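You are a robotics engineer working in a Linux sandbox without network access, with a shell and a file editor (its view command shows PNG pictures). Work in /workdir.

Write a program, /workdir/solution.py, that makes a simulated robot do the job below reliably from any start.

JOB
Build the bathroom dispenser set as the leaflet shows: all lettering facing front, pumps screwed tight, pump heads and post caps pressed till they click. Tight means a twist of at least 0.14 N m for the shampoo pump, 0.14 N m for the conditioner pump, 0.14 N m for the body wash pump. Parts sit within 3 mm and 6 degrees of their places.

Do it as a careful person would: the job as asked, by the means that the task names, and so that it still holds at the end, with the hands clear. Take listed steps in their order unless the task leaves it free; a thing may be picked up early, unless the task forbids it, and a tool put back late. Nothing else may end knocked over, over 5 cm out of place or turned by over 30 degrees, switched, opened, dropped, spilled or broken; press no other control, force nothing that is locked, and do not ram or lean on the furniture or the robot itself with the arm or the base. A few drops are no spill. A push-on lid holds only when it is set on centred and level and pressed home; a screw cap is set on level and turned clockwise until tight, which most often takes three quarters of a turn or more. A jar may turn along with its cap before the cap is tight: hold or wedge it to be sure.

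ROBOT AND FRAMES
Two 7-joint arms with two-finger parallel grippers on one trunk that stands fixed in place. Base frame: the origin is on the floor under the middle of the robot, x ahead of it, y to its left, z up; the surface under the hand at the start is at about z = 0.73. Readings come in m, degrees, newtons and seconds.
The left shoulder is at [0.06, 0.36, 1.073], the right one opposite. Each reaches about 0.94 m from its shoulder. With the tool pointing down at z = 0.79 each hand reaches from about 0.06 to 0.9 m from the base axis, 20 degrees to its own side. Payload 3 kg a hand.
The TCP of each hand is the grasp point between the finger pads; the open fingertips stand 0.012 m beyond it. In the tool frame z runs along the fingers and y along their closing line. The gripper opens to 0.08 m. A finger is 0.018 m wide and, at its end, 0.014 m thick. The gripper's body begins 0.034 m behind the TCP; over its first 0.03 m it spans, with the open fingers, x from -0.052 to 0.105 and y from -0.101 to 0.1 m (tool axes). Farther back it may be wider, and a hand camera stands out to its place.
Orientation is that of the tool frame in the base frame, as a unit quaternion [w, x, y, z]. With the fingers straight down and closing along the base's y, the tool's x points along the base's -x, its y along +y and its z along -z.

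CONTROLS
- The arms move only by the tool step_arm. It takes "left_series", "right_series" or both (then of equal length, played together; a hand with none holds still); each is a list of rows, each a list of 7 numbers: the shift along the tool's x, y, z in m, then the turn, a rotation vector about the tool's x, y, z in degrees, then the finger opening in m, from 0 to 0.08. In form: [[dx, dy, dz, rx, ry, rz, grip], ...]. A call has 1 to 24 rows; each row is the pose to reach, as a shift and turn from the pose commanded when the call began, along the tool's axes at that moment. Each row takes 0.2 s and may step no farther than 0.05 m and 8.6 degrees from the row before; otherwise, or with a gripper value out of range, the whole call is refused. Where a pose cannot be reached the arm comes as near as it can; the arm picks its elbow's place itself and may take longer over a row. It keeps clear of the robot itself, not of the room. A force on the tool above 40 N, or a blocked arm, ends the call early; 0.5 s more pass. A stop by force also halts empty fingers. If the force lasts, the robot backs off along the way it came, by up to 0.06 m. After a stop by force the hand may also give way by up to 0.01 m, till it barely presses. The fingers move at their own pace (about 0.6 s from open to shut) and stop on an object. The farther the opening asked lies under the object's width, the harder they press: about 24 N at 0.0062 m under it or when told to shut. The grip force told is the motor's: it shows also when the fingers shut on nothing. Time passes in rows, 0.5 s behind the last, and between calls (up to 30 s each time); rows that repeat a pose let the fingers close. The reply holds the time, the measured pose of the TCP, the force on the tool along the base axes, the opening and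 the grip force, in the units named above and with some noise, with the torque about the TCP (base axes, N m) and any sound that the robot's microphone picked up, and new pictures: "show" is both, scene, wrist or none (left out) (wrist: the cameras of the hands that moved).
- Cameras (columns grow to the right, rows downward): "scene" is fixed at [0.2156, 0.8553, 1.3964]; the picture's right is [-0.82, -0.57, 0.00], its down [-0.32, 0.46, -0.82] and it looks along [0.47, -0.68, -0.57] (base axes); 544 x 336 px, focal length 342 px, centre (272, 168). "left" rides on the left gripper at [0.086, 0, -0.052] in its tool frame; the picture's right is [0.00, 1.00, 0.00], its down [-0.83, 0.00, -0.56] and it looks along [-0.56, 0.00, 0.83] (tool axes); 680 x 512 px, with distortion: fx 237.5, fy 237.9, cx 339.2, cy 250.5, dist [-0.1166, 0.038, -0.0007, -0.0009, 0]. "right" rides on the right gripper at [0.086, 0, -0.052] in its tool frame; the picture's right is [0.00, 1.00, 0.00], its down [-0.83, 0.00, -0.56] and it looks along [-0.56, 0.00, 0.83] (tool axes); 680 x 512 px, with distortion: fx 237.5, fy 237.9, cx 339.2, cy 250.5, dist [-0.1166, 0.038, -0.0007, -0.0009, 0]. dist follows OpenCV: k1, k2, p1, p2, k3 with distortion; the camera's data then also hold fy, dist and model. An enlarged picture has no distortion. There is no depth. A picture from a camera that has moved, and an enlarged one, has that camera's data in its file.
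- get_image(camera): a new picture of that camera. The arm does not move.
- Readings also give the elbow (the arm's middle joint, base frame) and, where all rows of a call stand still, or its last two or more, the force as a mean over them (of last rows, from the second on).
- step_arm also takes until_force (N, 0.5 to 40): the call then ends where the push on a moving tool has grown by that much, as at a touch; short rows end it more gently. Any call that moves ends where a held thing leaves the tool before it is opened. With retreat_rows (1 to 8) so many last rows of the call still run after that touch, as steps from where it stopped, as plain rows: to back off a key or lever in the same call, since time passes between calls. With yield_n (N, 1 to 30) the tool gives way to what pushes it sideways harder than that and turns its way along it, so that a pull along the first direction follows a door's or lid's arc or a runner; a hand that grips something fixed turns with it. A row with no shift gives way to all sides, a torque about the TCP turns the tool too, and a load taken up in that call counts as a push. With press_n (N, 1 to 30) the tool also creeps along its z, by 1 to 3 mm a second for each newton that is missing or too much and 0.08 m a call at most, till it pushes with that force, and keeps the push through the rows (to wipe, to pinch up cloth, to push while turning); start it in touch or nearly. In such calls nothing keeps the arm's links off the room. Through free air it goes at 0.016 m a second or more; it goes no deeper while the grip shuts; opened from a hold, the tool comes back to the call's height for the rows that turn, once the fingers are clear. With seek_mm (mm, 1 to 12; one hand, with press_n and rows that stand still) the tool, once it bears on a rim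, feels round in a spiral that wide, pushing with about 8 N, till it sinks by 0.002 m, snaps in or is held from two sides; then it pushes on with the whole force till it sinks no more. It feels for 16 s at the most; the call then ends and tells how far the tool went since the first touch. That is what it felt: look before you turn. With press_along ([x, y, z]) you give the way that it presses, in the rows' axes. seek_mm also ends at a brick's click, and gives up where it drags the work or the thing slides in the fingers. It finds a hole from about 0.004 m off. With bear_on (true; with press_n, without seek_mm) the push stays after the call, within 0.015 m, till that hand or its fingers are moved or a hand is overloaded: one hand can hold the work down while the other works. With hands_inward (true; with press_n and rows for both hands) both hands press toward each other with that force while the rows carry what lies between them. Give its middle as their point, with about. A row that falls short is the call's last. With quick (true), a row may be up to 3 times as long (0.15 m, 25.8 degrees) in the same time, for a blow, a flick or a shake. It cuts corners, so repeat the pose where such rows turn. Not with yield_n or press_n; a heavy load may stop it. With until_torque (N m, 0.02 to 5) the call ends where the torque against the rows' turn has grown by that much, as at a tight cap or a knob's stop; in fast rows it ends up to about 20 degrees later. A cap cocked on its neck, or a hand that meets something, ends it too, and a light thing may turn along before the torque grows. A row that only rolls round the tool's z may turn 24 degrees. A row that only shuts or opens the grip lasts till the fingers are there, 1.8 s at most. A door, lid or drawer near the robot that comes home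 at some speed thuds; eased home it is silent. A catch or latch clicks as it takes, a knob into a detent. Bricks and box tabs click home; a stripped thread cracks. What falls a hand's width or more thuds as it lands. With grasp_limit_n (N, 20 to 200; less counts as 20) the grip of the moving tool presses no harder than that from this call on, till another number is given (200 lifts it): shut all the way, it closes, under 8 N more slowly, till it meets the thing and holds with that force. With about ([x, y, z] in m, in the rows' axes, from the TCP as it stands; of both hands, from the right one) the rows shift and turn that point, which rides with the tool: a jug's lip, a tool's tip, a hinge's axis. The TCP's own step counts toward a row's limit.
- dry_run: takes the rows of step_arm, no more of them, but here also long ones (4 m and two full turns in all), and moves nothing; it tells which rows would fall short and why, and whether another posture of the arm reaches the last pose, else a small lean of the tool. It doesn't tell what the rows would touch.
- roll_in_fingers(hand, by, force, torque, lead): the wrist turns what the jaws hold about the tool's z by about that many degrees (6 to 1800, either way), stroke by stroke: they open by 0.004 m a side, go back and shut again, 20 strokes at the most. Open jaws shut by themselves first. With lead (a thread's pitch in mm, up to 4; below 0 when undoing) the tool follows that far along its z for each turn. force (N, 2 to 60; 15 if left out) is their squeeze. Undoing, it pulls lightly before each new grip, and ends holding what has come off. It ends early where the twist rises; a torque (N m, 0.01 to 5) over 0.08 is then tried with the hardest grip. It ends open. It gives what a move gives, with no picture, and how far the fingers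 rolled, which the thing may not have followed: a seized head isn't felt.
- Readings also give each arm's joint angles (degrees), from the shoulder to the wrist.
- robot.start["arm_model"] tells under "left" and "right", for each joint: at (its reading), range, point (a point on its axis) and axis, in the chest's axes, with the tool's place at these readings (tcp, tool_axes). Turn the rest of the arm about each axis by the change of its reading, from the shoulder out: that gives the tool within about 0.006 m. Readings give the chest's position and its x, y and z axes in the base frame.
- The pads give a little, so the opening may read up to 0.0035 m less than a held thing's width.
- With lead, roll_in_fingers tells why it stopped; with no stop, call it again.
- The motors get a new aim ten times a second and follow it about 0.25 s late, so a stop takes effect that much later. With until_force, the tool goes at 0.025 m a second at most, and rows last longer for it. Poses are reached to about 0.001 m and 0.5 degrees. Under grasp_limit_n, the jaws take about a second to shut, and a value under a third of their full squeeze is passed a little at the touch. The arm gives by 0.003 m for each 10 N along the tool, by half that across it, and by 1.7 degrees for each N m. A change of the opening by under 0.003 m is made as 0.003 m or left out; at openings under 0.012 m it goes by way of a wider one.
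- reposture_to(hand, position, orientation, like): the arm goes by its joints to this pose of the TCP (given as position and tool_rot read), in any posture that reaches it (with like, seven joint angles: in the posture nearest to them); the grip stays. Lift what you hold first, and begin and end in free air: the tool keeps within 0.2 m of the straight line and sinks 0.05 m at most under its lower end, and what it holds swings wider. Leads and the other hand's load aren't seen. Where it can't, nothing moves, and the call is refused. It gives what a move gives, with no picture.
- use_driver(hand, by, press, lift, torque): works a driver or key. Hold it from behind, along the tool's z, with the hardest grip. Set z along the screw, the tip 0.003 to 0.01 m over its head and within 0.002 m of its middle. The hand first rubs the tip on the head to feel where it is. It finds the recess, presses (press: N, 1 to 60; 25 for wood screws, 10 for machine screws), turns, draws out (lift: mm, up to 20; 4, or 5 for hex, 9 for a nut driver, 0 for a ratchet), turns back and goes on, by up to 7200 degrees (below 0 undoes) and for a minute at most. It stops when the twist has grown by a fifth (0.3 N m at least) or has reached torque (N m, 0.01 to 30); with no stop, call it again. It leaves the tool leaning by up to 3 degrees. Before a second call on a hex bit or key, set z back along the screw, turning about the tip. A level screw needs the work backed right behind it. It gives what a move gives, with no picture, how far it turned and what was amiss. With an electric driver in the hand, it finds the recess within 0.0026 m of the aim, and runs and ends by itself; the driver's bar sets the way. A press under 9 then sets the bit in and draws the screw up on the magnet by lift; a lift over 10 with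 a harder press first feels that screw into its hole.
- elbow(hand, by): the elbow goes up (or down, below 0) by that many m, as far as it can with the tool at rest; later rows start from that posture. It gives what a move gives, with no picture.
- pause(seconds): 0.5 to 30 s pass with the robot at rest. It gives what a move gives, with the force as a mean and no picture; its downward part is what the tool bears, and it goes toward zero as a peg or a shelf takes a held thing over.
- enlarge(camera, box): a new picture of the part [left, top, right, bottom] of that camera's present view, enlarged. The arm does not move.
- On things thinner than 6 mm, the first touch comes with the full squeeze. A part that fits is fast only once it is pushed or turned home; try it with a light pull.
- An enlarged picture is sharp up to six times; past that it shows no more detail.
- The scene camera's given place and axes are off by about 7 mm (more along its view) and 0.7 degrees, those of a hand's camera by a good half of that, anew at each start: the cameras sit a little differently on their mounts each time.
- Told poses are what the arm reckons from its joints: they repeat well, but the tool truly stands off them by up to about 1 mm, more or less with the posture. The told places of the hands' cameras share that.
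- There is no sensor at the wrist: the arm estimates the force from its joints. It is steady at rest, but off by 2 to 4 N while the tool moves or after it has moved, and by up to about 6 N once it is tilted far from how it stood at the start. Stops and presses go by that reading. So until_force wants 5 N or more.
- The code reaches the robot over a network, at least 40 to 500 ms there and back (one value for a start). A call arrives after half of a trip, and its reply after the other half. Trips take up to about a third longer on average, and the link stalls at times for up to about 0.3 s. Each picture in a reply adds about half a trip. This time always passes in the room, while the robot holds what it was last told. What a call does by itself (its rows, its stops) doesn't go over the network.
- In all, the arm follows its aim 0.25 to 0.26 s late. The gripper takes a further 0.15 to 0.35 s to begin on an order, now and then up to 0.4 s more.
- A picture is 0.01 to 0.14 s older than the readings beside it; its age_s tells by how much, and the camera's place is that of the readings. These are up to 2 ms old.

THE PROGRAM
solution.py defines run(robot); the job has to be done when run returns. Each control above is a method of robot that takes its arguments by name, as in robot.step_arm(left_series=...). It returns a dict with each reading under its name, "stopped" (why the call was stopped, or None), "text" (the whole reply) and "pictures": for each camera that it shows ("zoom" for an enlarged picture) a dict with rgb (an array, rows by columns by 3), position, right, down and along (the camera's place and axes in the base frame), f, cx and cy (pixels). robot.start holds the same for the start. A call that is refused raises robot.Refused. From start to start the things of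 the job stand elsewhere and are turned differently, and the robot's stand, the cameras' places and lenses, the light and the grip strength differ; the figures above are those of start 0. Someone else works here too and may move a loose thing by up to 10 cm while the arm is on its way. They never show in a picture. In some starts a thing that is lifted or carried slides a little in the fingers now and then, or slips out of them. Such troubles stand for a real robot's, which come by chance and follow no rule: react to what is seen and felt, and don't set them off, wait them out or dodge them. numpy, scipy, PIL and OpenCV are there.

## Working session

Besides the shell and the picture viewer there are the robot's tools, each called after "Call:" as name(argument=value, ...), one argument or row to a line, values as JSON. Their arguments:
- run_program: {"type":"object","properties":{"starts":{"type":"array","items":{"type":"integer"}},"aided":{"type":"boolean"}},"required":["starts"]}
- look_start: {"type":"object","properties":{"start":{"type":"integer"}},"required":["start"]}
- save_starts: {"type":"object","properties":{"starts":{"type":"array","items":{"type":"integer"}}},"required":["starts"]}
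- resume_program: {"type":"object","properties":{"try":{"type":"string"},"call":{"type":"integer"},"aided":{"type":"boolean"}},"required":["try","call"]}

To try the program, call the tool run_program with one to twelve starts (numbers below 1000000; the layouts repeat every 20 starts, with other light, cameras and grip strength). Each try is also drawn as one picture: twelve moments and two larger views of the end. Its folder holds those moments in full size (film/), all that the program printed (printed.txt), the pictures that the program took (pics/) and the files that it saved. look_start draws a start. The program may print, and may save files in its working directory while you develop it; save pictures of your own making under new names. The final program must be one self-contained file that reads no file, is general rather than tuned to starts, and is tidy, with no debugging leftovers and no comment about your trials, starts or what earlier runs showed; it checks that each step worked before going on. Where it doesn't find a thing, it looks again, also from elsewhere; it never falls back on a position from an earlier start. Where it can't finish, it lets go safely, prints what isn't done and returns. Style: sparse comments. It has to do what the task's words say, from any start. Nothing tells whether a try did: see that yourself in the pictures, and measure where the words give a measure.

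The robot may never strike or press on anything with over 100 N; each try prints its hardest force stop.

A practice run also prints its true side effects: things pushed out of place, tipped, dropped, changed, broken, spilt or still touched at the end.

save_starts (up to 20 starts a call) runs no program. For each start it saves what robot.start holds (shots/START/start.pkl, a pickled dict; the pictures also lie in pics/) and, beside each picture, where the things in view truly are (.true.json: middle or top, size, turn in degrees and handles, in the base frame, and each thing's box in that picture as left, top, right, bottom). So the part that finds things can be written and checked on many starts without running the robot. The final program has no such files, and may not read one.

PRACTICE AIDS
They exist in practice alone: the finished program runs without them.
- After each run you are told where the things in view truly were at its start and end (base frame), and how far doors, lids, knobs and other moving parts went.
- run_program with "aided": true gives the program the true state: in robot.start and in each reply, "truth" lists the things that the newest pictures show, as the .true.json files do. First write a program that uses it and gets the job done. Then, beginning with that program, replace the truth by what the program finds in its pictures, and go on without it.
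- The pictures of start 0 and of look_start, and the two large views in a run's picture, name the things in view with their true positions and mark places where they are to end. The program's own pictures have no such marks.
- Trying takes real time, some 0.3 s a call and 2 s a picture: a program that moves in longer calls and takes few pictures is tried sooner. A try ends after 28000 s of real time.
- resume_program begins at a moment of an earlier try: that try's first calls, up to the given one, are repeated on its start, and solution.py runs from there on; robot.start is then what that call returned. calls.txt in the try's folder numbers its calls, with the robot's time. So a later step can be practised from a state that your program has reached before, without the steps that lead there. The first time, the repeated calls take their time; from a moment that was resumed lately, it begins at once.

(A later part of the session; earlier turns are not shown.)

```bash
cd /workdir/dev; ls; wc -l p[0-9]*_*.py; cat b.sh build.sh; cat p0_head.py p1_fit.py
```

```text
CAL.pkl
L0.pkl
LEAF.pkl
SPOT.pkl
_r.py
b.sh
build.sh
dv.py
e1.py
e2.py
e3.py
e4.py
e5.py
e6.py
e7.py
e8.py
e9.py
ed.py
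hook.py
ik.py
lay.py
m.py
old
p0_head.py
p1_fit.py
p2_parts.py
p3_arm.py
p4_scene.py
p5_bench.py
p6_plan.py
p7_job.py
sh.py
shares.py
snap.sh
t1.py
t10.py
t11.py
t12.py
t13.py
t14.py
t14f.py
t15.py
t16.py
t17.py
t18.py
t19.py
t2.py
t20.py
t21.py
t22.py
t23.py
t24.py
t25.py
t26.py
t27.py
t28.py
t29.py
t3.py
t30.py
t31.py
t4.py
t40.py
t41.py
t42.py
t43.py
t44.py
t45.py
t46.py
t5.py
t50.py
t51.py
t52.py
t53.py
t54.py
t55.py
t56.py
t57.py
t58.py
t6.py
t60.py
t61.py
t62.py
t63.py
t64.py
t65.py
t66.py
t67.py
t68.py
t69.py
t7.py
t70.py
t71.py
t8.py
top.py
x1.py
x10.py
x11.py
x12.py
x13.py
x14.py
x15.py
x16.py
x2.py
x3.py
x4.py
x5.py
x6.py
x7.py
x8.py
x9.py
x_base.py
   94 p0_head.py
  308 p1_fit.py
   77 p2_parts.py
  272 p3_arm.py
  319 p4_scene.py
  342 p5_bench.py
  214 p6_plan.py
  424 p7_job.py
 2050 total
#!/bin/bash
# dev build; optional: run-prefix call [main file]
cd /workdir/dev
if [ -n "$1" ]; then echo "RESUME='$(ls -d /workdir/runs/$1*|head -1)/state_$2.pkl'" > _r.py; else echo "RESUME=None" > _r.py; fi
./build.sh hook.py _r.py ${3:-x10.py}
#!/bin/bash
# usage: build.sh [extra files...]   (no extras = production)
cd /workdir/dev
cat p[0-9]*_*.py "$@" > ../solution.py
python3 -m pyflakes ../solution.py 2>/dev/null | head
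python3 -c "import ast;ast.parse(open('/workdir/solution.py').read())" && wc -l ../solution.py
"""Builds the bathroom dispenser set in the order of its leaflet."""
import collections
import contextlib
import dataclasses
import functools
import itertools

import cv2
import numpy as np
from scipy import ndimage
from scipy.spatial.transform import Rotation

MM = 0.001
EX, EY, EZ = np.eye(3)
ZERO = np.zeros(3)
CUBE = np.array(list(itertools.product((-1, 1), repeat=3)))


class Trouble(Exception):
    """A step did not work; it may be tried again."""


# ---------------------------------------------------------------- frames

def rot(vec):
    return Rotation.from_rotvec(vec).as_matrix()


def rotvec(R):
    return Rotation.from_matrix(R).as_rotvec()


def frame(p=ZERO, R=None):
    T = np.eye(4)
    T[:3, 3] = p
    if R is not None:
        T[:3, :3] = R
    return T


def mm(x=0.0, y=0.0, z=0.0, yaw=0.0, pitch=0.0):
    """Frame from millimetres and degrees."""
    return frame(np.array([x, y, z]) * MM, rot(EZ * np.radians(yaw)) @ rot(EY * np.radians(pitch)))


def inv(T):
    return frame(-T[:3, :3].T @ T[:3, 3], T[:3, :3].T)


def squared(T):
    """T with its axes set square again."""
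    return frame(T[:3, 3], rot(rotvec(T[:3, :3])))


def apply(T, P):
    return np.asarray(P) @ T[:3, :3].T + T[:3, 3]


def nudged(T, d):
    """T shifted by d[:3] and turned by d[3:] in its own axes."""
    return T @ frame(d[:3], rot(d[3:6]))


def raised(T, dz):
    return frame(EZ * dz) @ T


def spun(T, angle):
    """T turned about the vertical through its origin."""
    return frame(T[:3, 3], rot(EZ * np.radians(angle)) @ T[:3, :3])


def yaw_of(T):
    return np.degrees(np.arctan2(T[1, 0], T[0, 0]))


def tilt_of(T):
    return np.degrees(np.arccos(np.clip(T[2, 2], -1, 1)))


def wrap(a, period=360.0):
    return (a + period / 2) % period - period / 2


def unit(v):
    return v / (np.linalg.norm(v, axis=-1, keepdims=True) + 1e-12)


def apart(A, B):
    """Distance (m) and angle (degrees) between two frames."""
    return np.linalg.norm(A[:3, 3] - B[:3, 3]), np.degrees(np.linalg.norm(rotvec(A[:3, :3].T @ B[:3, :3])))


DOWN = frame(R=np.diag([-1.0, 1.0, -1.0]))


# ---------------------------------------------------------------- shapes and their fit to pictures

class Shape:
    """Edges and solids of a part; built in millimetres, kept in metres."""

    def __init__(self, step=3.0):
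        self.step = step
        self.rows, self.boxes, self.tubes = [], [], []

    def table(self):
        return np.array(self.rows)

    def balls(self):
        """Rows of x, y, z and radius along the edges."""
        return self.table[::2][:, [0, 1, 2, 12]]

    def hulls(self):
        """The corners of each solid."""
        turn = np.linspace(0, 2 * np.pi, 12, endpoint=False)
        rims = [[(x + r * np.cos(a), y + r * np.sin(a), z) for a in turn for z in (z0, z1)]
                for x, y, z0, z1, r in self.tubes]
        return [c + h * CUBE for c, h in self.boxes] + [np.array(rim) for rim in rims]

    def bounds(self):
        P = np.concatenate(self.hulls)
        return (P.max(0) + P.min(0)) / 2, (P.max(0) - P.min(0)) / 2

    def corners(self, margin=0.0):
        return self.bounds[0] + (self.bounds[1] + margin) * CUBE

    def _add(self, P, T, n1, n2, r, weight):
        for row in zip(P, *(np.broadcast_to(v, P.shape) for v in (T, n1, n2))):
            self.rows.append(np.concatenate([row[0] * MM, *row[1:], [r * MM, weight]]))
        return self

    def line(self, a, b, n1=EZ, n2=EZ, r=0.0, weight=1.0):
        a, b = np.array(a, float), np.array(b, float)
        n = max(2, int(round(np.linalg.norm(b - a) / self.step)))
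        s = (np.arange(n)[:, None] + 0.8) / (n + 0.6)
        return self._add(a + s * (b - a), unit(b - a), n1, n2, r, weight)

    def ring(self, x, y, z, radius, up=1, out=0, r=0.0, weight=1.0):
        a = np.linspace(0, 2 * np.pi, max(24, int(6.3 * radius / self.step)), endpoint=False)
        e = np.stack([np.cos(a), np.sin(a), 0 * a], 1)
        P = np.array([x, y, z - up * r]) + e * (radius - r)
        return self._add(P, np.cross(EZ, e), EZ * up, e if out else EZ * up, r, weight)

    def window(self, x, y, z, w, d):
        c = [(x - w / 2, y - d / 2, z), (x + w / 2, y - d / 2, z), (x + w / 2, y + d / 2, z), (x - w / 2, y + d / 2, z)]
        for i in range(4):
            self.line(c[i - 1], c[i])
        return self

    def box(self, x, y, z0, z1, w, d, r=0.0, foot=0.0, weight=1.0):
        c, h = np.array([x, y, (z0 + z1) / 2]), np.array([w, d, z1 - z0]) / 2
        self.boxes.append((c * MM, (h - 0.3 * r - 0.1) * MM))
        for k, si, sj in itertools.product(range(3), (-1, 1), (-1, 1)):
            n1, n2 = np.eye(3)[k - 1] * si, np.eye(3)[k - 2] * sj
            share = weight * (foot if min(n1[2], n2[2]) < 0 else 1.0)
            if share:
                mid, half = c + (n1 + n2) * (h - r), np.eye(3)[k] * (h - r)
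                self.line(mid - half, mid + half, n1, n2, r, share)
        return self

    def tube(self, x, y, z0, z1, radius, r=0.0, top=1.0, foot=0.0, weight=1.0):
        self.tubes.append(np.array([x, y, z0 + 0.3 * r + 0.1, z1 - 0.3 * r - 0.1, radius - 0.3 * r - 0.15]) * MM)
        self.line((x, y, z0 + r), (x, y, z1 - r), ZERO, ZERO, radius, weight)
        for z, up, share in ((z1, 1, top), (z0, -1, foot)):
            if share:
                self.ring(x, y, z, radius, up, 1, r, share * weight)
        return self

    def include(self, other, p):
        """Takes in another shape, shifted by p (m)."""
        self.rows += [np.concatenate([row[:3] + p, row[3:]]) for row in other.rows[::max(1, round(self.step / other.step))]]
        self.boxes += [(c + p, h) for c, h in other.boxes]
        self.tubes += [tube + (p[0], p[1], p[2], p[2], 0) for tube in other.tubes]
        return self

    def hides(self, P, eye):
        """Which points lie behind a solid as seen from eye (own frame)."""
        D = eye - P
        D = np.where(np.abs(D) < 1e-9, 1e-9, D)
        hit = np.zeros(len(P), bool)
        for c, h in self.boxes:
            a, b = (c - h - P) / D, (c + h - P) / D
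            hit |= np.maximum(np.minimum(a, b).max(1), 0) < np.minimum(np.maximum(a, b).min(1), 1)
        for x, y, z0, z1, radius in self.tubes:
            Q = P[:, :2] - (x, y)
            dd, qd = (D[:, :2] ** 2).sum(1), (Q * D[:, :2]).sum(1)
            root = np.sqrt(np.maximum(qd ** 2 - dd * ((Q ** 2).sum(1) - radius ** 2), 0))
            a, b = (z0 - P[:, 2]) / D[:, 2], (z1 - P[:, 2]) / D[:, 2]
            near = np.maximum(np.maximum((-qd - root) / dd, np.minimum(a, b)), 0)
            hit |= near < np.minimum(np.minimum((-qd + root) / dd, np.maximum(a, b)), 1)
        return hit

    def distance(self, P):
        """Signed distance of the points (own frame) to the nearest solid."""
        spans = [np.abs(P - c) - h for c, h in self.boxes]
        for x, y, z0, z1, radius in self.tubes:
            spans.append(np.stack([np.hypot(P[:, 0] - x, P[:, 1] - y) - radius,
                                   np.abs(P[:, 2] - (z0 + z1) / 2) - (z1 - z0) / 2], 1))
        return np.min([np.linalg.norm(np.maximum(s, 0), axis=1) + np.minimum(s.max(1), 0) for s in spans], 0)

    def gap(self, balls, T, most):
        """Least distance to the balls (rows of x, y, z, radius), which T puts into the own frame."""
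        P = apply(T, balls[:, :3])
        near = (np.abs(P - self.bounds[0]) - self.bounds[1]).max(1) - balls[:, 3] < most
        return min(most, (self.distance(P[near]) - balls[near, 3]).min()) if near.any() else most

    def outline(self, eye):
        """Points, tangents and weights of the edges that show from eye (own frame)."""
        E = self.table
        P, T, n1, n2, r, w = E[:, :3], E[:, 3:6], E[:, 6:9], E[:, 9:12], E[:, 12:13], E[:, 13]
        ray = unit(eye - P)
        side = unit(np.cross(T, ray))
        steep = np.abs((T * ray).sum(1)) < 0.97
        sharp = (r[:, 0] == 0) & (np.maximum((n1 * ray).sum(1), (n2 * ray).sum(1)) > 0.05)
        keep = [(P, sharp)]
        for s in (side, -side):
            keep.append((P + r * s, (r[:, 0] > 0) & (np.minimum((s * n1).sum(1), (s * n2).sum(1)) > -1e-6)))
        index = np.concatenate([np.nonzero(k & steep)[0] for _, k in keep])
        Q = np.concatenate([q[k & steep] for q, k in keep])
        seen = ~self.hides(Q, eye)
        return Q[seen], T[index][seen], w[index][seen]


class Lens:
    """A hand camera's told mount, and what the true one differs by."""
    SPREAD = np.array([3e-3] * 3 + [6e-3] * 3)

    def __init__(self, mount):
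        self.mount, self.error, self.table = mount, np.zeros(6), np.zeros(3)


def camera_axes(pic):
    u, _, vt = np.linalg.svd(np.array([pic['right'], pic['down'], pic['along']], float).T)
    return u @ vt


class View:
    """An undistorted picture, taken by a hand whose TCP stood at tcp."""

    def __init__(self, pic, lens, tcp, opening):
        self.rgb, self.lens, self.opening = pic['rgb'], lens, opening
        self.f, self.centre = float(pic['f']), np.array([pic['cx'], pic['cy']], float)
        self.tool = frame(tcp, camera_axes(pic) @ lens.mount[:3, :3].T)
        self.told = self.tool @ lens.mount
        self.size = np.array(self.rgb.shape[1::-1])
        self.tone = self.blurred(0.8)

    def blurred(self, sigma):
        return cv2.GaussianBlur(self.rgb.astype(np.float32), (0, 0), sigma)

    def pose(self, error=None):
        return nudged(self.told, self.lens.error if error is None else error)

    def eye(self):
        return self.pose()[:3, 3]

    def project(self, P, error=None):
        Q = apply(inv(self.pose(error)), P)
        return self.centre + self.f * Q[..., :2] / np.maximum(Q[..., 2:], 1e-3)

    def scale(self, P):
        """Pixels to the metre at P."""
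        return self.f / max(apply(inv(self.pose()), P)[2], 0.02)

    def shows(self, P, margin=3, hand=True):
        uv = self.project(P)
        ok = ((uv > margin) & (uv < self.size - 1 - margin)).all(-1)
        if hand and self.opening is not None:
            back = inv(self.tool)
            ok &= ~hand_screen(round(self.opening, 3)).hides(apply(back, P), apply(back, self.eye()))
        return ok

    def edges(self, shape, T, others=()):
        """The shape's visible edge points: own frame, pixels, pixel normals, weights."""
        eye = self.eye()
        Q, D, w = shape.outline(apply(inv(T), eye))
        P = apply(T, Q)
        ok = self.shows(P)
        for other, O in others:
            ok &= ~other.hides(apply(inv(O), P), apply(inv(O), eye))
        uv = self.project(P[ok])
        along = unit(self.project(apply(T, Q[ok] + 1e-4 * D[ok])) - uv)
        return Q[ok], uv, along[:, ::-1] * (1, -1), w[ok]


def sample(img, uv):
    flat = np.asarray(uv, np.float32).reshape(-1, 2)
    padded = np.resize(flat, (len(flat) // 1024 + 1, 1024, 2))
    out = cv2.remap(img, padded, None, cv2.INTER_LINEAR, borderMode=cv2.BORDER_REPLICATE)
    return out.reshape((-1,) + img.shape[2:])[:len(flat)].reshape(np.shape(uv)[:-1] + img.shape[2:])


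def find_edges(view, uv, normal, reach):
    """Offsets (px) of the likeliest edges along the normals, and the trust in each."""
    n = int(np.ceil(reach)) + 1
    across = uv[:, None] + np.arange(-n - 1, n + 2)[None, :, None] * normal[:, None]
    along = (normal[:, ::-1] * (1, -1))[:, None]
    strip = sum(sample(view.tone, across + k * along) for k in (-1.5, 0, 1.5)) / 3
    g = np.sqrt((((strip[:, 2:] - strip[:, :-2]) / 2) ** 2).mean(-1))
    d = np.arange(-n + 1, n)
    mid = g[:, 1:-1]
    strength = ((mid >= g[:, :-2]) & (mid > g[:, 2:])) * mid / (strip[:, 2:-2].mean(-1) + 14)
    merit = strength / (strength + 0.06) * np.exp(-0.5 * (d / (0.7 * reach)) ** 2)
    k, i = merit.argmax(1), np.arange(len(uv))
    a, b, c = g[i, k], g[i, k + 1], g[i, k + 2]
    offset = d[k] + np.clip(0.5 * (c - a) / np.maximum(2 * b - a - c, 1e-6), -0.5, 0.5)
    return offset, strength[i, k] ** 2 / (strength[i, k] ** 2 + 0.03 ** 2)


class Sight:
    """A shape at a pose in some views. spread tells how far each of its six degrees of
    freedom may give (m, rad), in the axes of pivot; others are the (shape, pose) pairs that may hide it."""

    def __init__(self, shape, pose, views, spread, others=(), pivot=np.eye(4)):
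        self.shape, self.pose, self.views, self.others, self.pivot = shape, pose, views, others, pivot
        self.spread, self.share = np.array(spread, float), 0.0


def refine(sights, reach=(3, 2, 1.2, 0.8, 0.6), lens=None):
    """Moves the sights (and the lens, if given) onto the edges within reach (mm) of them.
    Leaves in each sight the share of its outline that was found."""
    spread = np.concatenate([s.spread for s in sights] + [Lens.SPREAD if lens else np.zeros(6)])
    active = np.nonzero(spread)[0]
    x = np.concatenate([np.zeros(6 * len(sights)), lens.error if lens else np.zeros(6)])
    starts = [(squared(s.pose) @ squared(s.pivot), inv(squared(s.pivot))) for s in sights]

    def moved(x):
        return [nudged(T, x[6 * k:6 * k + 6]) @ back for k, (T, back) in enumerate(starts)]

    for span in reach:
        found, totals = [], np.full(len(sights), 8.0)
        for k, sight in enumerate(sights):
            for view in sight.views:
                Q, uv, normal, w = view.edges(sight.shape, sight.pose, sight.others)
                if len(Q):
                    px = max(1.5, span * MM * view.scale(apply(sight.pose, Q.mean(0))))
                    offset, trust = find_edges(view, uv, normal, px)
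                    found.append((k, view, Q, uv + offset[:, None] * normal, normal, w * trust, px))
                    totals[k] += w.sum()
        if not found:
            return

        def misses(x):
            poses = moved(x)
            return np.concatenate([((v.project(apply(poses[k], Q), x[-6:] if lens else None) - goal) * n).sum(1)
                                   for k, v, Q, goal, n, _, _ in found])

        owner = np.concatenate([np.full(len(f[2]), f[0]) for f in found])
        trust = np.concatenate([f[5] for f in found])
        width = np.concatenate([np.full(len(f[2]), 0.4 * f[6]) for f in found])
        weight = trust / (3 * width) ** 2
        e = misses(x)
        J = np.stack([(misses(x + 1e-6 * np.eye(len(x))[i]) - e) / 1e-6 for i in active], 1)
        step = np.zeros(len(active))
        for _ in range(6):
            W = weight / (1 + ((e + J @ step) / width) ** 2) ** 2
            H = J.T @ (J * W[:, None]) + np.diag(spread[active] ** -2)
            step = -np.linalg.solve(H, J.T @ (W * e) + x[active] / spread[active] ** 2)
        x[active] += step
        near = trust * (np.abs(e + J @ step) < 2 * width)
        for k, (sight, T) in enumerate(zip(sights, moved(x))):
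            sight.pose, sight.share = T, near[owner == k].sum() / totals[k]
        if lens:
            lens.error = x[-6:].copy()


def fit(shape, pose, views, spread=(1, 1, 0, 0, 0, 1), reach=(3, 2, 1.2, 0.8, 0.6), others=(), pivot=None):
    """The fitted pose and the share of the outline found; spread is in the axes of pivot, else of the base."""
    sight = Sight(shape, pose, views, spread, others, frame(R=pose[:3, :3].T) if pivot is None else inv(pose) @ pivot)
    refine([sight], reach)
    return sight.pose, sight.share


def search(shape, poses, views, span, step, others=(), keep=1):
    """Best poses among those given, each shifted level by up to span (mm). Returns (score, pose) pairs."""
    ticks = np.arange(-int(span / step), int(span / step) + 1) * step * MM
    shifts = np.array([(x, y, 0) for x in ticks for y in ticks])
    slopes = []
    for view in views:
        blur = max(0.8, 0.45 * step * MM * view.scale(poses[0][:3, 3]))
        tone = np.log(view.blurred(blur) + 14)
        gx, gy = (cv2.Sobel(tone, -1, *k, ksize=1) * (blur + 0.6) / 2.8 for k in ((1, 0), (0, 1)))
        tensor = np.stack([(gx * gx).mean(2), 2 * (gx * gy).mean(2), (gy * gy).mean(2)], -1)
        slopes.append(tensor / (tensor[..., :1] + tensor[..., 2:] + 0.03 ** 2))
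    ranked = []
    for T in poses:
        score, total = np.zeros(len(shifts)), 1e-9
        for view, slope in zip(views, slopes):
            Q, _, n, w = view.edges(shape, T, others)
            some = slice(None, None, len(Q) // 200 + 1)
            Q, n, w = Q[some], n[some], w[some]
            if len(Q):
                uv = view.project(apply(T, Q)[None] + shifts[:, None])
                cos2 = np.stack([n[:, 0] ** 2 - n[:, 1] ** 2, 2 * n[:, 0] * n[:, 1], n[:, 1] ** 2 - n[:, 0] ** 2], 1)
                score += np.einsum('spk,pk->s', sample(slope, uv), cos2 * w[:, None])
                total += w.sum()
        ranked.append((score.max() / total, frame(shifts[score.argmax()]) @ T))
    return sorted(ranked, key=lambda pair: -pair[0])[:keep]
```

```bash
cd /workdir/dev; cat p2_parts.py p3_arm.py
```

```text
# ---------------------------------------------------------------- the parts (mm, origin under the middle, front toward -y)

PITCH, POCKET_Y, FLOOR, SLOT_Y, POST_X, POST_TOP, PIN_TOP = 62.0, 16.0, 10.0, -41.0, 106.0, 108.7, 128.0
SEAT, CAP_SEAT, PUMP_SEAT, HEAD_SEAT, LEAD = 12.0, 116.3, 121.0, 147.5, 3.0


def stand_shape():
    s = Shape(4).box(0, 0, 0, FLOOR, 240, 100, foot=0.3)
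    s.box(0, 16.3, FLOOR, 34.6, 182.4, 57.6).box(0, SLOT_Y, FLOOR, 19.3, 180.2, 10.9)
    for x in (-PITCH, 0, PITCH):
        s.window(x, POCKET_Y, 34.6, 50.4, 50.4).window(x, SLOT_Y, 19.3, 51.9, 5.6)
    for x in (-POST_X, POST_X):
        s.tube(x, POCKET_Y, FLOOR, POST_TOP, 5.9).tube(x, POCKET_Y, POST_TOP, PIN_TOP - 0.6, 3.95, 1.3)
    return s


def bottle_shape(w=48, h=96.0, rv=5.5, rt=5.5, rb=5.5, neck=11.55, top=121.9, bore=8.35):
    s = Shape(2.5).box(0, 0, 0, h - 0.5, w - 1, w - 1, 6, weight=0).tube(0, 0, h + 4, top, neck).ring(0, 0, top, bore)
    for out, along in ((EX, EY), (EY, -EX), (-EX, -EY), (-EY, EX)):
        corner = (out + along) * (w / 2 - rv)
        s.line(corner + 5 * EZ, corner + (h - 6) * EZ, out, along, rv)
        for z, up, r, weight in ((h - rt, EZ, rt, 1.5), (rb, -EZ, rb, 0.6)):
            middle = out * (w / 2 - r) + z * EZ
            s.line(middle - 19 * along, middle + 19 * along, out, up, r, weight)
    return s


def bar_shape(l=240, w=40, t=8, big=13.0, small=4.8):
    s = Shape(3).box(0, 0, 0, t, l, w, foot=0.5)
    for x, radius in ((-POST_X, small), (-PITCH, big), (0, big), (PITCH, big), (POST_X, small)):
        s.ring(x, 0, t, radius)
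    return s


def cap_shape(r=9, h=15, top=19, r2=5):
    s = Shape(1).tube(0, 0, 0, h, r, foot=0.6)
    s.tubes.append(np.array([0, 0, h, top - 0.1, r2]) * MM)
    return s.ring(0, 0, top, r2)


def head_shape(r=12, z0=8.8, z1=20.4, f=2.8, skirt=8.8, l=35.8, w=8.1, s0=12.8, s1=18.1):
    s = Shape(1.2).tube(0, 0, z0, z1, r, f, foot=1).tube(0, 0, 0, z0, skirt, top=0, foot=0.5)
    return s.box(0, -(l + 8) / 2, s0, s1, w, l - 8, 1.0, foot=1)


def pump_shape(r=15.53, h=16, r0=15.86, stem=4.55, top=36.8, r1=3.5, c=1.5, tube=2.7):
    s = Shape(1.5).tube(0, 0, 0, h, r, 0.6).ring(0, 0, 0, r0, -1, 1, weight=0.6)
    s.tube(0, 0, h, top - c, stem, top=0).ring(0, 0, top, r1)
    return s.tube(0, 0, -84, 0, tube, top=0, weight=0.2)


def plate_shape(l=50, t=4, h=28):
    s = Shape(1.2).box(0, 0, 0, h, l, t, foot=0.3)
    for stripe in (24.4, 25.55):
        s.line((-21, -t / 2, stripe), (21, -t / 2, stripe), -EY, -EY, weight=0.5)
    return s


def pump_rack_shape(l=190, w=44, z0=92, z1=100, bw=64, bh=10, wall=10):
    s = Shape(4).box(0, 0, z0, z1, l, w, foot=0.5).box(0, 0, 0, bh, l, bw, foot=0.3)
    return s.box(-(l - wall) / 2, 0, bh, z0, wall, w).box((l - wall) / 2, 0, bh, z0, wall, w)


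def plate_rack_shape(l=230, w=34, h=11, slot=5.2):
    s = Shape(4).box(0, 0, 0, h, l, w, foot=0.3)
    return s.line((-l / 2, slot / 2, h), (l / 2, slot / 2, h)).line((-l / 2, -slot / 2, h), (l / 2, -slot / 2, h))


def bar_rest_shape(x=74, t=10, w=50, h=12, spine=12, sh=5):
    return Shape(2).box(-x, 0, 0, h, t, w).box(x, 0, 0, h, t, w).box(0, 0, 0, sh, 2 * x, spine)


STAND, BOTTLE, BAR, CAP, HEAD = stand_shape(), bottle_shape(), bar_shape(), cap_shape(), head_shape()
PUMP, PLATE, PUMP_RACK, PLATE_RACK, BAR_REST = pump_shape(), plate_shape(), pump_rack_shape(), plate_rack_shape(), bar_rest_shape()
LEAFLET, LEAFLET_LEAN = Shape(100).box(0, 30, 0, 314, 421, 60), frame(R=rot(-EX * np.radians(29)))


# ---------------------------------------------------------------- the arms

HOVER, UPPER_ARM, FOREARM = 55 * MM, 0.3266, 0.3928
ELBOW_OUT = (-90, 50, 100, 158, -100, 50, 90)


def finger_edges(opening):
    """Edges of the two fingers as the hand camera sees them, in the tool frame."""
    shape = Shape(0.7)
    for a, b in (((7.40, 2.5, 10.67), (7.40, 7.0, 10.67)), ((-9.00, 1.5, -5.40), (-9.00, 6.0, -5.40)),
                 ((9.12, 9.36, -4.8), (8.89, 9.45, 7.7)), ((7.0, 7.92, -6.25), (-7.0, 7.93, -6.24)),
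                 ((8.93, 14.38, -3.8), (8.73, 14.42, 7.2)), ((9.09, 16.34, -7.34), (9.89, 21.63, -16.41)),
                 ((-9.16, 8.99, -7.58), (-9.83, 14.08, -16.54))):
        for side in (-1, 1):
            shape.line(*[(x, side * (opening * 500 + y), z) for x, y, z in (a, b)], EX, EX)
    return shape


@functools.lru_cache(maxsize=None)
def hand_screen(opening):
    """The parts of the hand that hide things from its own camera."""
    shape, half = Shape(100).box(0, 0, -100, -33, 46, 206), opening * 500
    for side in (-1, 1):
        shape.box(0, side * (half + 7.5), -7, 12.5, 20, 16).box(0, side * (half + 15), -20, -6, 22, 18)
        shape.box(0, side * (half + 21), -35, -19, 23, 16)
    return shape


def skin(x0, x1, y0, y1, z0, z1, step, radius=0.0):
    """Balls on the faces of a box (mm in, m out)."""
    axes = [np.linspace(a, b, int(np.ceil(abs(b - a) / step)) + 1) for a, b in ((x0, x1), (y0, y1), (z0, z1))]
    grid = np.stack(np.meshgrid(*axes, radius, indexing='ij'), -1)[:, :, :, 0]
    shell = np.ones(grid.shape[:3], bool)
    shell[1:-1, 1:-1, 1:-1] = False
    return grid[shell] * MM


@functools.lru_cache(maxsize=None)
def hand_skin(opening):
    """Balls on the hand's surface, in the tool frame."""
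    half = opening * 500
    parts = [skin(-21, 21, -101, 101, -100, -35.5, 8, 3), skin(-28, 28, -100, 100, -140, -100, 14, 5),
             skin(-51, -28, -16, 16, -85, -47, 8, 3), skin(71, 104, -15, 15, -67, -35, 7, 3),
             skin(22, 70, -6, 6, -100, -55, 12, 3)]
    turn = np.linspace(0, 2 * np.pi, 24, endpoint=False)
    for z, radius in ((-100, 42), (-115, 42), (-130, 42), (-150, 44), (-180, 50), (-220, 55), (-270, 55)):
        parts.append(np.array([(radius * np.cos(a), radius * np.sin(a), z, 8) for a in turn]) * MM)
    for side in (-1, 1):
        for y0, y1, z0, z1 in ((0, 14.5, -6, 11.5), (8, 22, -18, -12), (14, 28, -34, -26)):
            parts.append(skin(-9, 9, side * (half + y0), side * (half + y1), z0, z1, 5))
    return np.concatenate(parts)


def loaded_hand(opening, shape, held):
    return np.concatenate([hand_skin(round(opening, 3)), np.c_[apply(held, shape.balls[:, :3]), shape.balls[:, 3]]])


def closing_yaw(T):
    return np.degrees(np.arctan2(-T[0, 1], T[1, 1]))


class Arm:
    """One arm. aim is the pose last commanded, pose the one last measured."""

    def __init__(self, robot, side):
        self.robot, self.side, self.sign = robot, side, 1 if side == 'left' else -1
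        start, self.sounds = robot.start, ''
        self.note(start)
        self.aim, self.samples = self.pose, 3
        self.opening, self.fingers, self.calibrated = round(self.width, 3), None, False
        self.load = self.held = self.source = self.lost = None
        self.elbow_out = False
        self.home = mm(430, self.sign * 540, 1090) @ DOWN
        self.shoulder = np.array(start['chest position']) + start['arm_model'][side]['point'][0]
        pic = start['pictures'][side]
        self.lens = Lens(inv(self.pose) @ frame(pic['position'], camera_axes(pic)))
        self.matrix = np.array([[pic['f'], 0, pic['cx']], [0, pic.get('fy', pic['f']), pic['cy']], [0, 0, 1]])
        self.dist = np.array(pic.get('dist', np.zeros(5)), float)
        self.size = np.array(pic['rgb'].shape[1::-1])

    def note(self, reply):
        def read(name):
            return np.array(reply[f'{self.side}_{name}'], float)

        self.pose = frame(read('position'), Rotation.from_quat(np.roll(read('tool_rot'), -1)).as_matrix())
        self.force, self.torque, self.joints = read('wrist_force'), read('torque'), read('joint angles')
        self.width, self.squeeze = float(read('gripper_width')), float(read('gripper_force'))
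        self.sounds += reply.get('heard', '')
        return reply

    def resync(self):
        self.aim, self.samples = self.pose, 0

    # ---- reach

    def bearing(self, T):
        d = T[:3, 3] - 0.2 * T[:3, 2] - self.shoulder
        return np.degrees(np.arctan2(d[1], d[0]))

    def roll(self, T):
        """How far the last joint stands from the middle of its range at this pose."""
        return wrap(closing_yaw(T) - self.bearing(T) + 45 * self.sign)

    def wrist(self, T):
        """Where the wrist is from the shoulder: along the tool and across it."""
        d = T[:3, 3] - 0.207 * T[:3, 2] - self.shoulder
        along = d @ T[:3, 2]
        return along, np.linalg.norm(d - along * T[:3, 2]) - 0.088

    def stretch(self, T):
        return np.hypot(*self.wrist(T))

    def cramped(self, T):
        """Whether the sixth joint would be at its end unless the elbow swings out."""
        along, across = self.wrist(T)
        stretch = np.hypot(along, across)
        at_wrist = np.arccos(np.clip((FOREARM ** 2 + stretch ** 2 - UPPER_ARM ** 2) / (2 * FOREARM * stretch), -1, 1))
        return np.degrees(np.arctan2(across, along) - at_wrist) < -13

    def slack(self, T):
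        """Room left before a limit of the arm, or before the other one; below zero the pose is out of reach."""
        stretch, side, roll = self.stretch(T), self.sign * (T[1, 3] - 0.1 * T[1, 2]), abs(self.roll(T))
        slack, lean = min((0.706 - stretch) / 0.04, (stretch - 0.2) / 0.05, (side + 0.27) / 0.08), 180 - tilt_of(T)
        if lean > 37:
            outward, across, _ = T[:3, 2] @ rot(EZ * np.radians(self.bearing(T)))
            slack, roll = min(slack, (60 - lean) / 6, (0.1 - outward) / 0.2), roll + 80 * abs(across)
        return min(slack, (156 - roll) / 20)

    def within_reach(self, T, least=0.25):
        """T, shifted toward the shoulder or away from it as far as needed."""
        inward = unit((self.shoulder - T[:3, 3]) * (1, 1, 0))
        for _ in range(30):
            stretch = self.stretch(T)
            if least < stretch < 0.7:
                break
            T = frame((0.01 if stretch > 0.5 else -0.01) * inward) @ T
        return T

    def hover(self, T):
        """Where the hand stands before it goes to T, and after it leaves."""
        return self.within_reach(T @ frame(-HOVER * EZ))

    def balls(self):
        return loaded_hand(self.width, self.load.shape, self.held) if self.load else hand_skin(round(self.width, 3))

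    # ---- motion

    def line(self, start, goal, step=0.045, eased=True):
        """Poses from start to goal, turning the way that the last joint allows."""
        yaws = [self.roll(T) + self.bearing(T) - 45 * self.sign for T in (start, goal)]
        leans = [rot(-EZ * np.radians(yaw)) @ T[:3, :3] for yaw, T in zip(yaws, (start, goal))]
        swing = rotvec(leans[0].T @ leans[1])
        shift = goal[:3, 3] - start[:3, 3]
        size = max(np.linalg.norm(shift) / step, (abs(yaws[1] - yaws[0]) + np.degrees(np.linalg.norm(swing))) / 8.2)
        eased = eased and size > 0.6
        count = max(1, int(np.ceil(size * (1.5 if eased else 1))))
        s = np.arange(1, count + 1) / count
        return [frame(start[:3, 3] + k * shift,
                      rot(EZ * np.radians(yaws[0] + k * (yaws[1] - yaws[0]))) @ leans[0] @ rot(k * swing))
                for k in (s * s * (3 - 2 * s) if eased else s)]

    def rows(self, poses):
        back = inv(self.aim)
        return [[round(float(v), 5) for v in (*D[:3, 3], *np.degrees(rotvec(D[:3, :3])), self.opening)]
                for D in (back @ T for T in poses)]

    def play(self, poses, **options):
        """Runs through the poses. Returns why it stopped, or None."""
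        for first in range(0, len(poses), 21):
            chunk, width = poses[first:first + 21], self.width
            reply = self.note(self.robot.step_arm(**{self.side + '_series': self.rows(chunk)}, **options))
            stopped, self.aim = reply['stopped'], chunk[-1]
            off, turn = apart(self.pose, self.aim)
            short = any('out of reach' in key for key in reply) or off > 0.025 or turn > 10
            if stopped or short:
                self.resync()
            if self.load and (self.width < width - 6 * MM or self.squeeze < 4):
                self.lost, self.load.pose, self.load = self.load, None, None
                raise Trouble(f'the {self.lost.name} slipped out of the fingers')
            if stopped:
                return stopped
            if short and (off > 0.005 or turn > 2):
                raise Trouble(f'the {self.side} arm fell short by {off / MM:.0f} mm and {turn:.0f} degrees')
        return None

    def path(self, goals, step, eased=True):
        poses = [self.aim]
        for goal in goals:
            if max(np.array(apart(poses[-1], goal)) / (1e-4, 0.02)) > 1:
                poses += self.line(poses[-1], goal, step, eased)
        return poses[1:] + [poses[-1]] * 3

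    def go(self, *goals, step=0.045):
        """Moves through free air by straight lines and comes to rest."""
        stopped = self.play(self.path(goals, step))
        if stopped:
            raise Trouble(f'the {self.side} arm was stopped: {stopped}')
        if abs(self.force[2]) < 8:
            self.samples = min(self.samples + 1, 6)
            D = inv(self.aim) @ self.pose
            self.aim = nudged(self.aim, np.concatenate([D[:3, 3], rotvec(D[:3, :3])]) / self.samples)

    def feel(self, *goals, step=0.005, force=8):
        """Moves slowly. Returns whether a touch has stopped it."""
        stopped = self.play(self.path(goals, step, eased=False), until_force=force)
        note('felt', None, None, f'{apart(self.pose, goals[-1])[0] / MM:.1f} left', np.round(self.force, 1))
        return bool(stopped)

    def grip(self, opening, **options):
        self.opening = float(np.clip(opening, 0, 0.08))
        self.play([self.aim] * 4, **options)

    def reposture(self, T, like=None):
        """Goes through free air to T, in the posture nearest to these joint angles or in the usual one, if it can."""
        x, y, z, w = Rotation.from_matrix(T[:3, :3]).as_quat()
        usual = -self.sign * self.bearing(T), 5, 0, 125, 0, 55, self.sign * self.roll(T) - 45
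        with contextlib.suppress(self.robot.Refused):
            self.note(self.robot.reposture_to(hand=self.side, position=T[:3, 3].tolist(),
                                              orientation=[float(v) for v in (w, x, y, z)],
                                              like=[float(v) for v in like or usual]))
            self.aim, self.samples, self.elbow_out = T if apart(self.pose, T)[0] < 0.005 else self.pose, 2, bool(like)

    def swung(self, most):
        """Whether the elbow has swung aside by more than this angle."""
        return self.elbow_out or abs(self.joints[2]) > most or abs(self.joints[0]) > 95

    def unwind(self):
        if self.swung(25):
            self.reposture(self.aim)

    def parked(self):
        return apart(self.aim, self.home)[0] < 0.01

    # ---- seeing

    def look(self, points=None, box=None):
        """An enlarged picture of the box, or of the part of the view that holds the points."""
        if box is None:
            Q = apply(inv(nudged(self.pose @ self.lens.mount, self.lens.error)), points)
            Q = np.c_[np.clip(Q[:, :2] / np.maximum(Q[:, 2:], 0.01), -1.7, 1.7), np.ones(len(Q))]
            uv = cv2.projectPoints(Q, ZERO, ZERO, self.matrix, self.dist)[0].reshape(-1, 2)
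            low, high = np.clip(uv.min(0), 0, self.size), np.clip(uv.max(0), 0, self.size)
            half = self.size / 2 * np.clip(((high - low + 8) / self.size).max(), 1 / 6, 1)
            middle = np.clip((low + high) / 2, half, self.size - half)
            box = [*(middle - half), *(middle + half)]
        reply = self.robot.enlarge(camera=self.side, box=[int(round(v)) for v in box])
        return View(reply['pictures']['zoom'], self.lens, self.pose[:3, 3], self.width)

    def sight_fingers(self):
        """Ties the camera's place to the fingers that it sees."""
        view = self.look(box=[170, 290, 510, 440])
        shape, view.opening = finger_edges(view.opening), None
        T = search(shape, [view.tool @ mm(z=z) for z in np.arange(-15, 15.1, 1.5)], [view], 14, 0.8)[0][1]
        T, _ = fit(shape, T, [view], (1, 1, 1, 0, 0, 0), (1, 0.7, 0.5, 0.4))
        self.lens.error[:3] -= view.told[:3, :3].T @ (T[:3, 3] - view.tool[:3, 3])
        self.fingers = Sight(shape, view.tool, [view], (3e-4, 3e-4, 0, 0, 0, 0))

    def facing(self, point, distance, yaw, pitch=0.0, off=15.0):
        """Tool pose that has the point at this distance from the camera, off degrees above its axis."""
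        T = mm(yaw=yaw, pitch=pitch) @ DOWN
        camera = T @ self.lens.mount
        ray = camera[:3, :3] @ (0, -np.sin(np.radians(off)), np.cos(np.radians(off)))
        return frame(point - distance * ray - camera[:3, 3]) @ T

    def eye(self, T):
        return (T @ self.lens.mount)[:3, 3]

    def would_see(self, T, point):
        x, y, z = apply(inv(T @ self.lens.mount), point)
        return abs(x) < 0.9 * z and -0.8 * z < y < 0.2 * z
```

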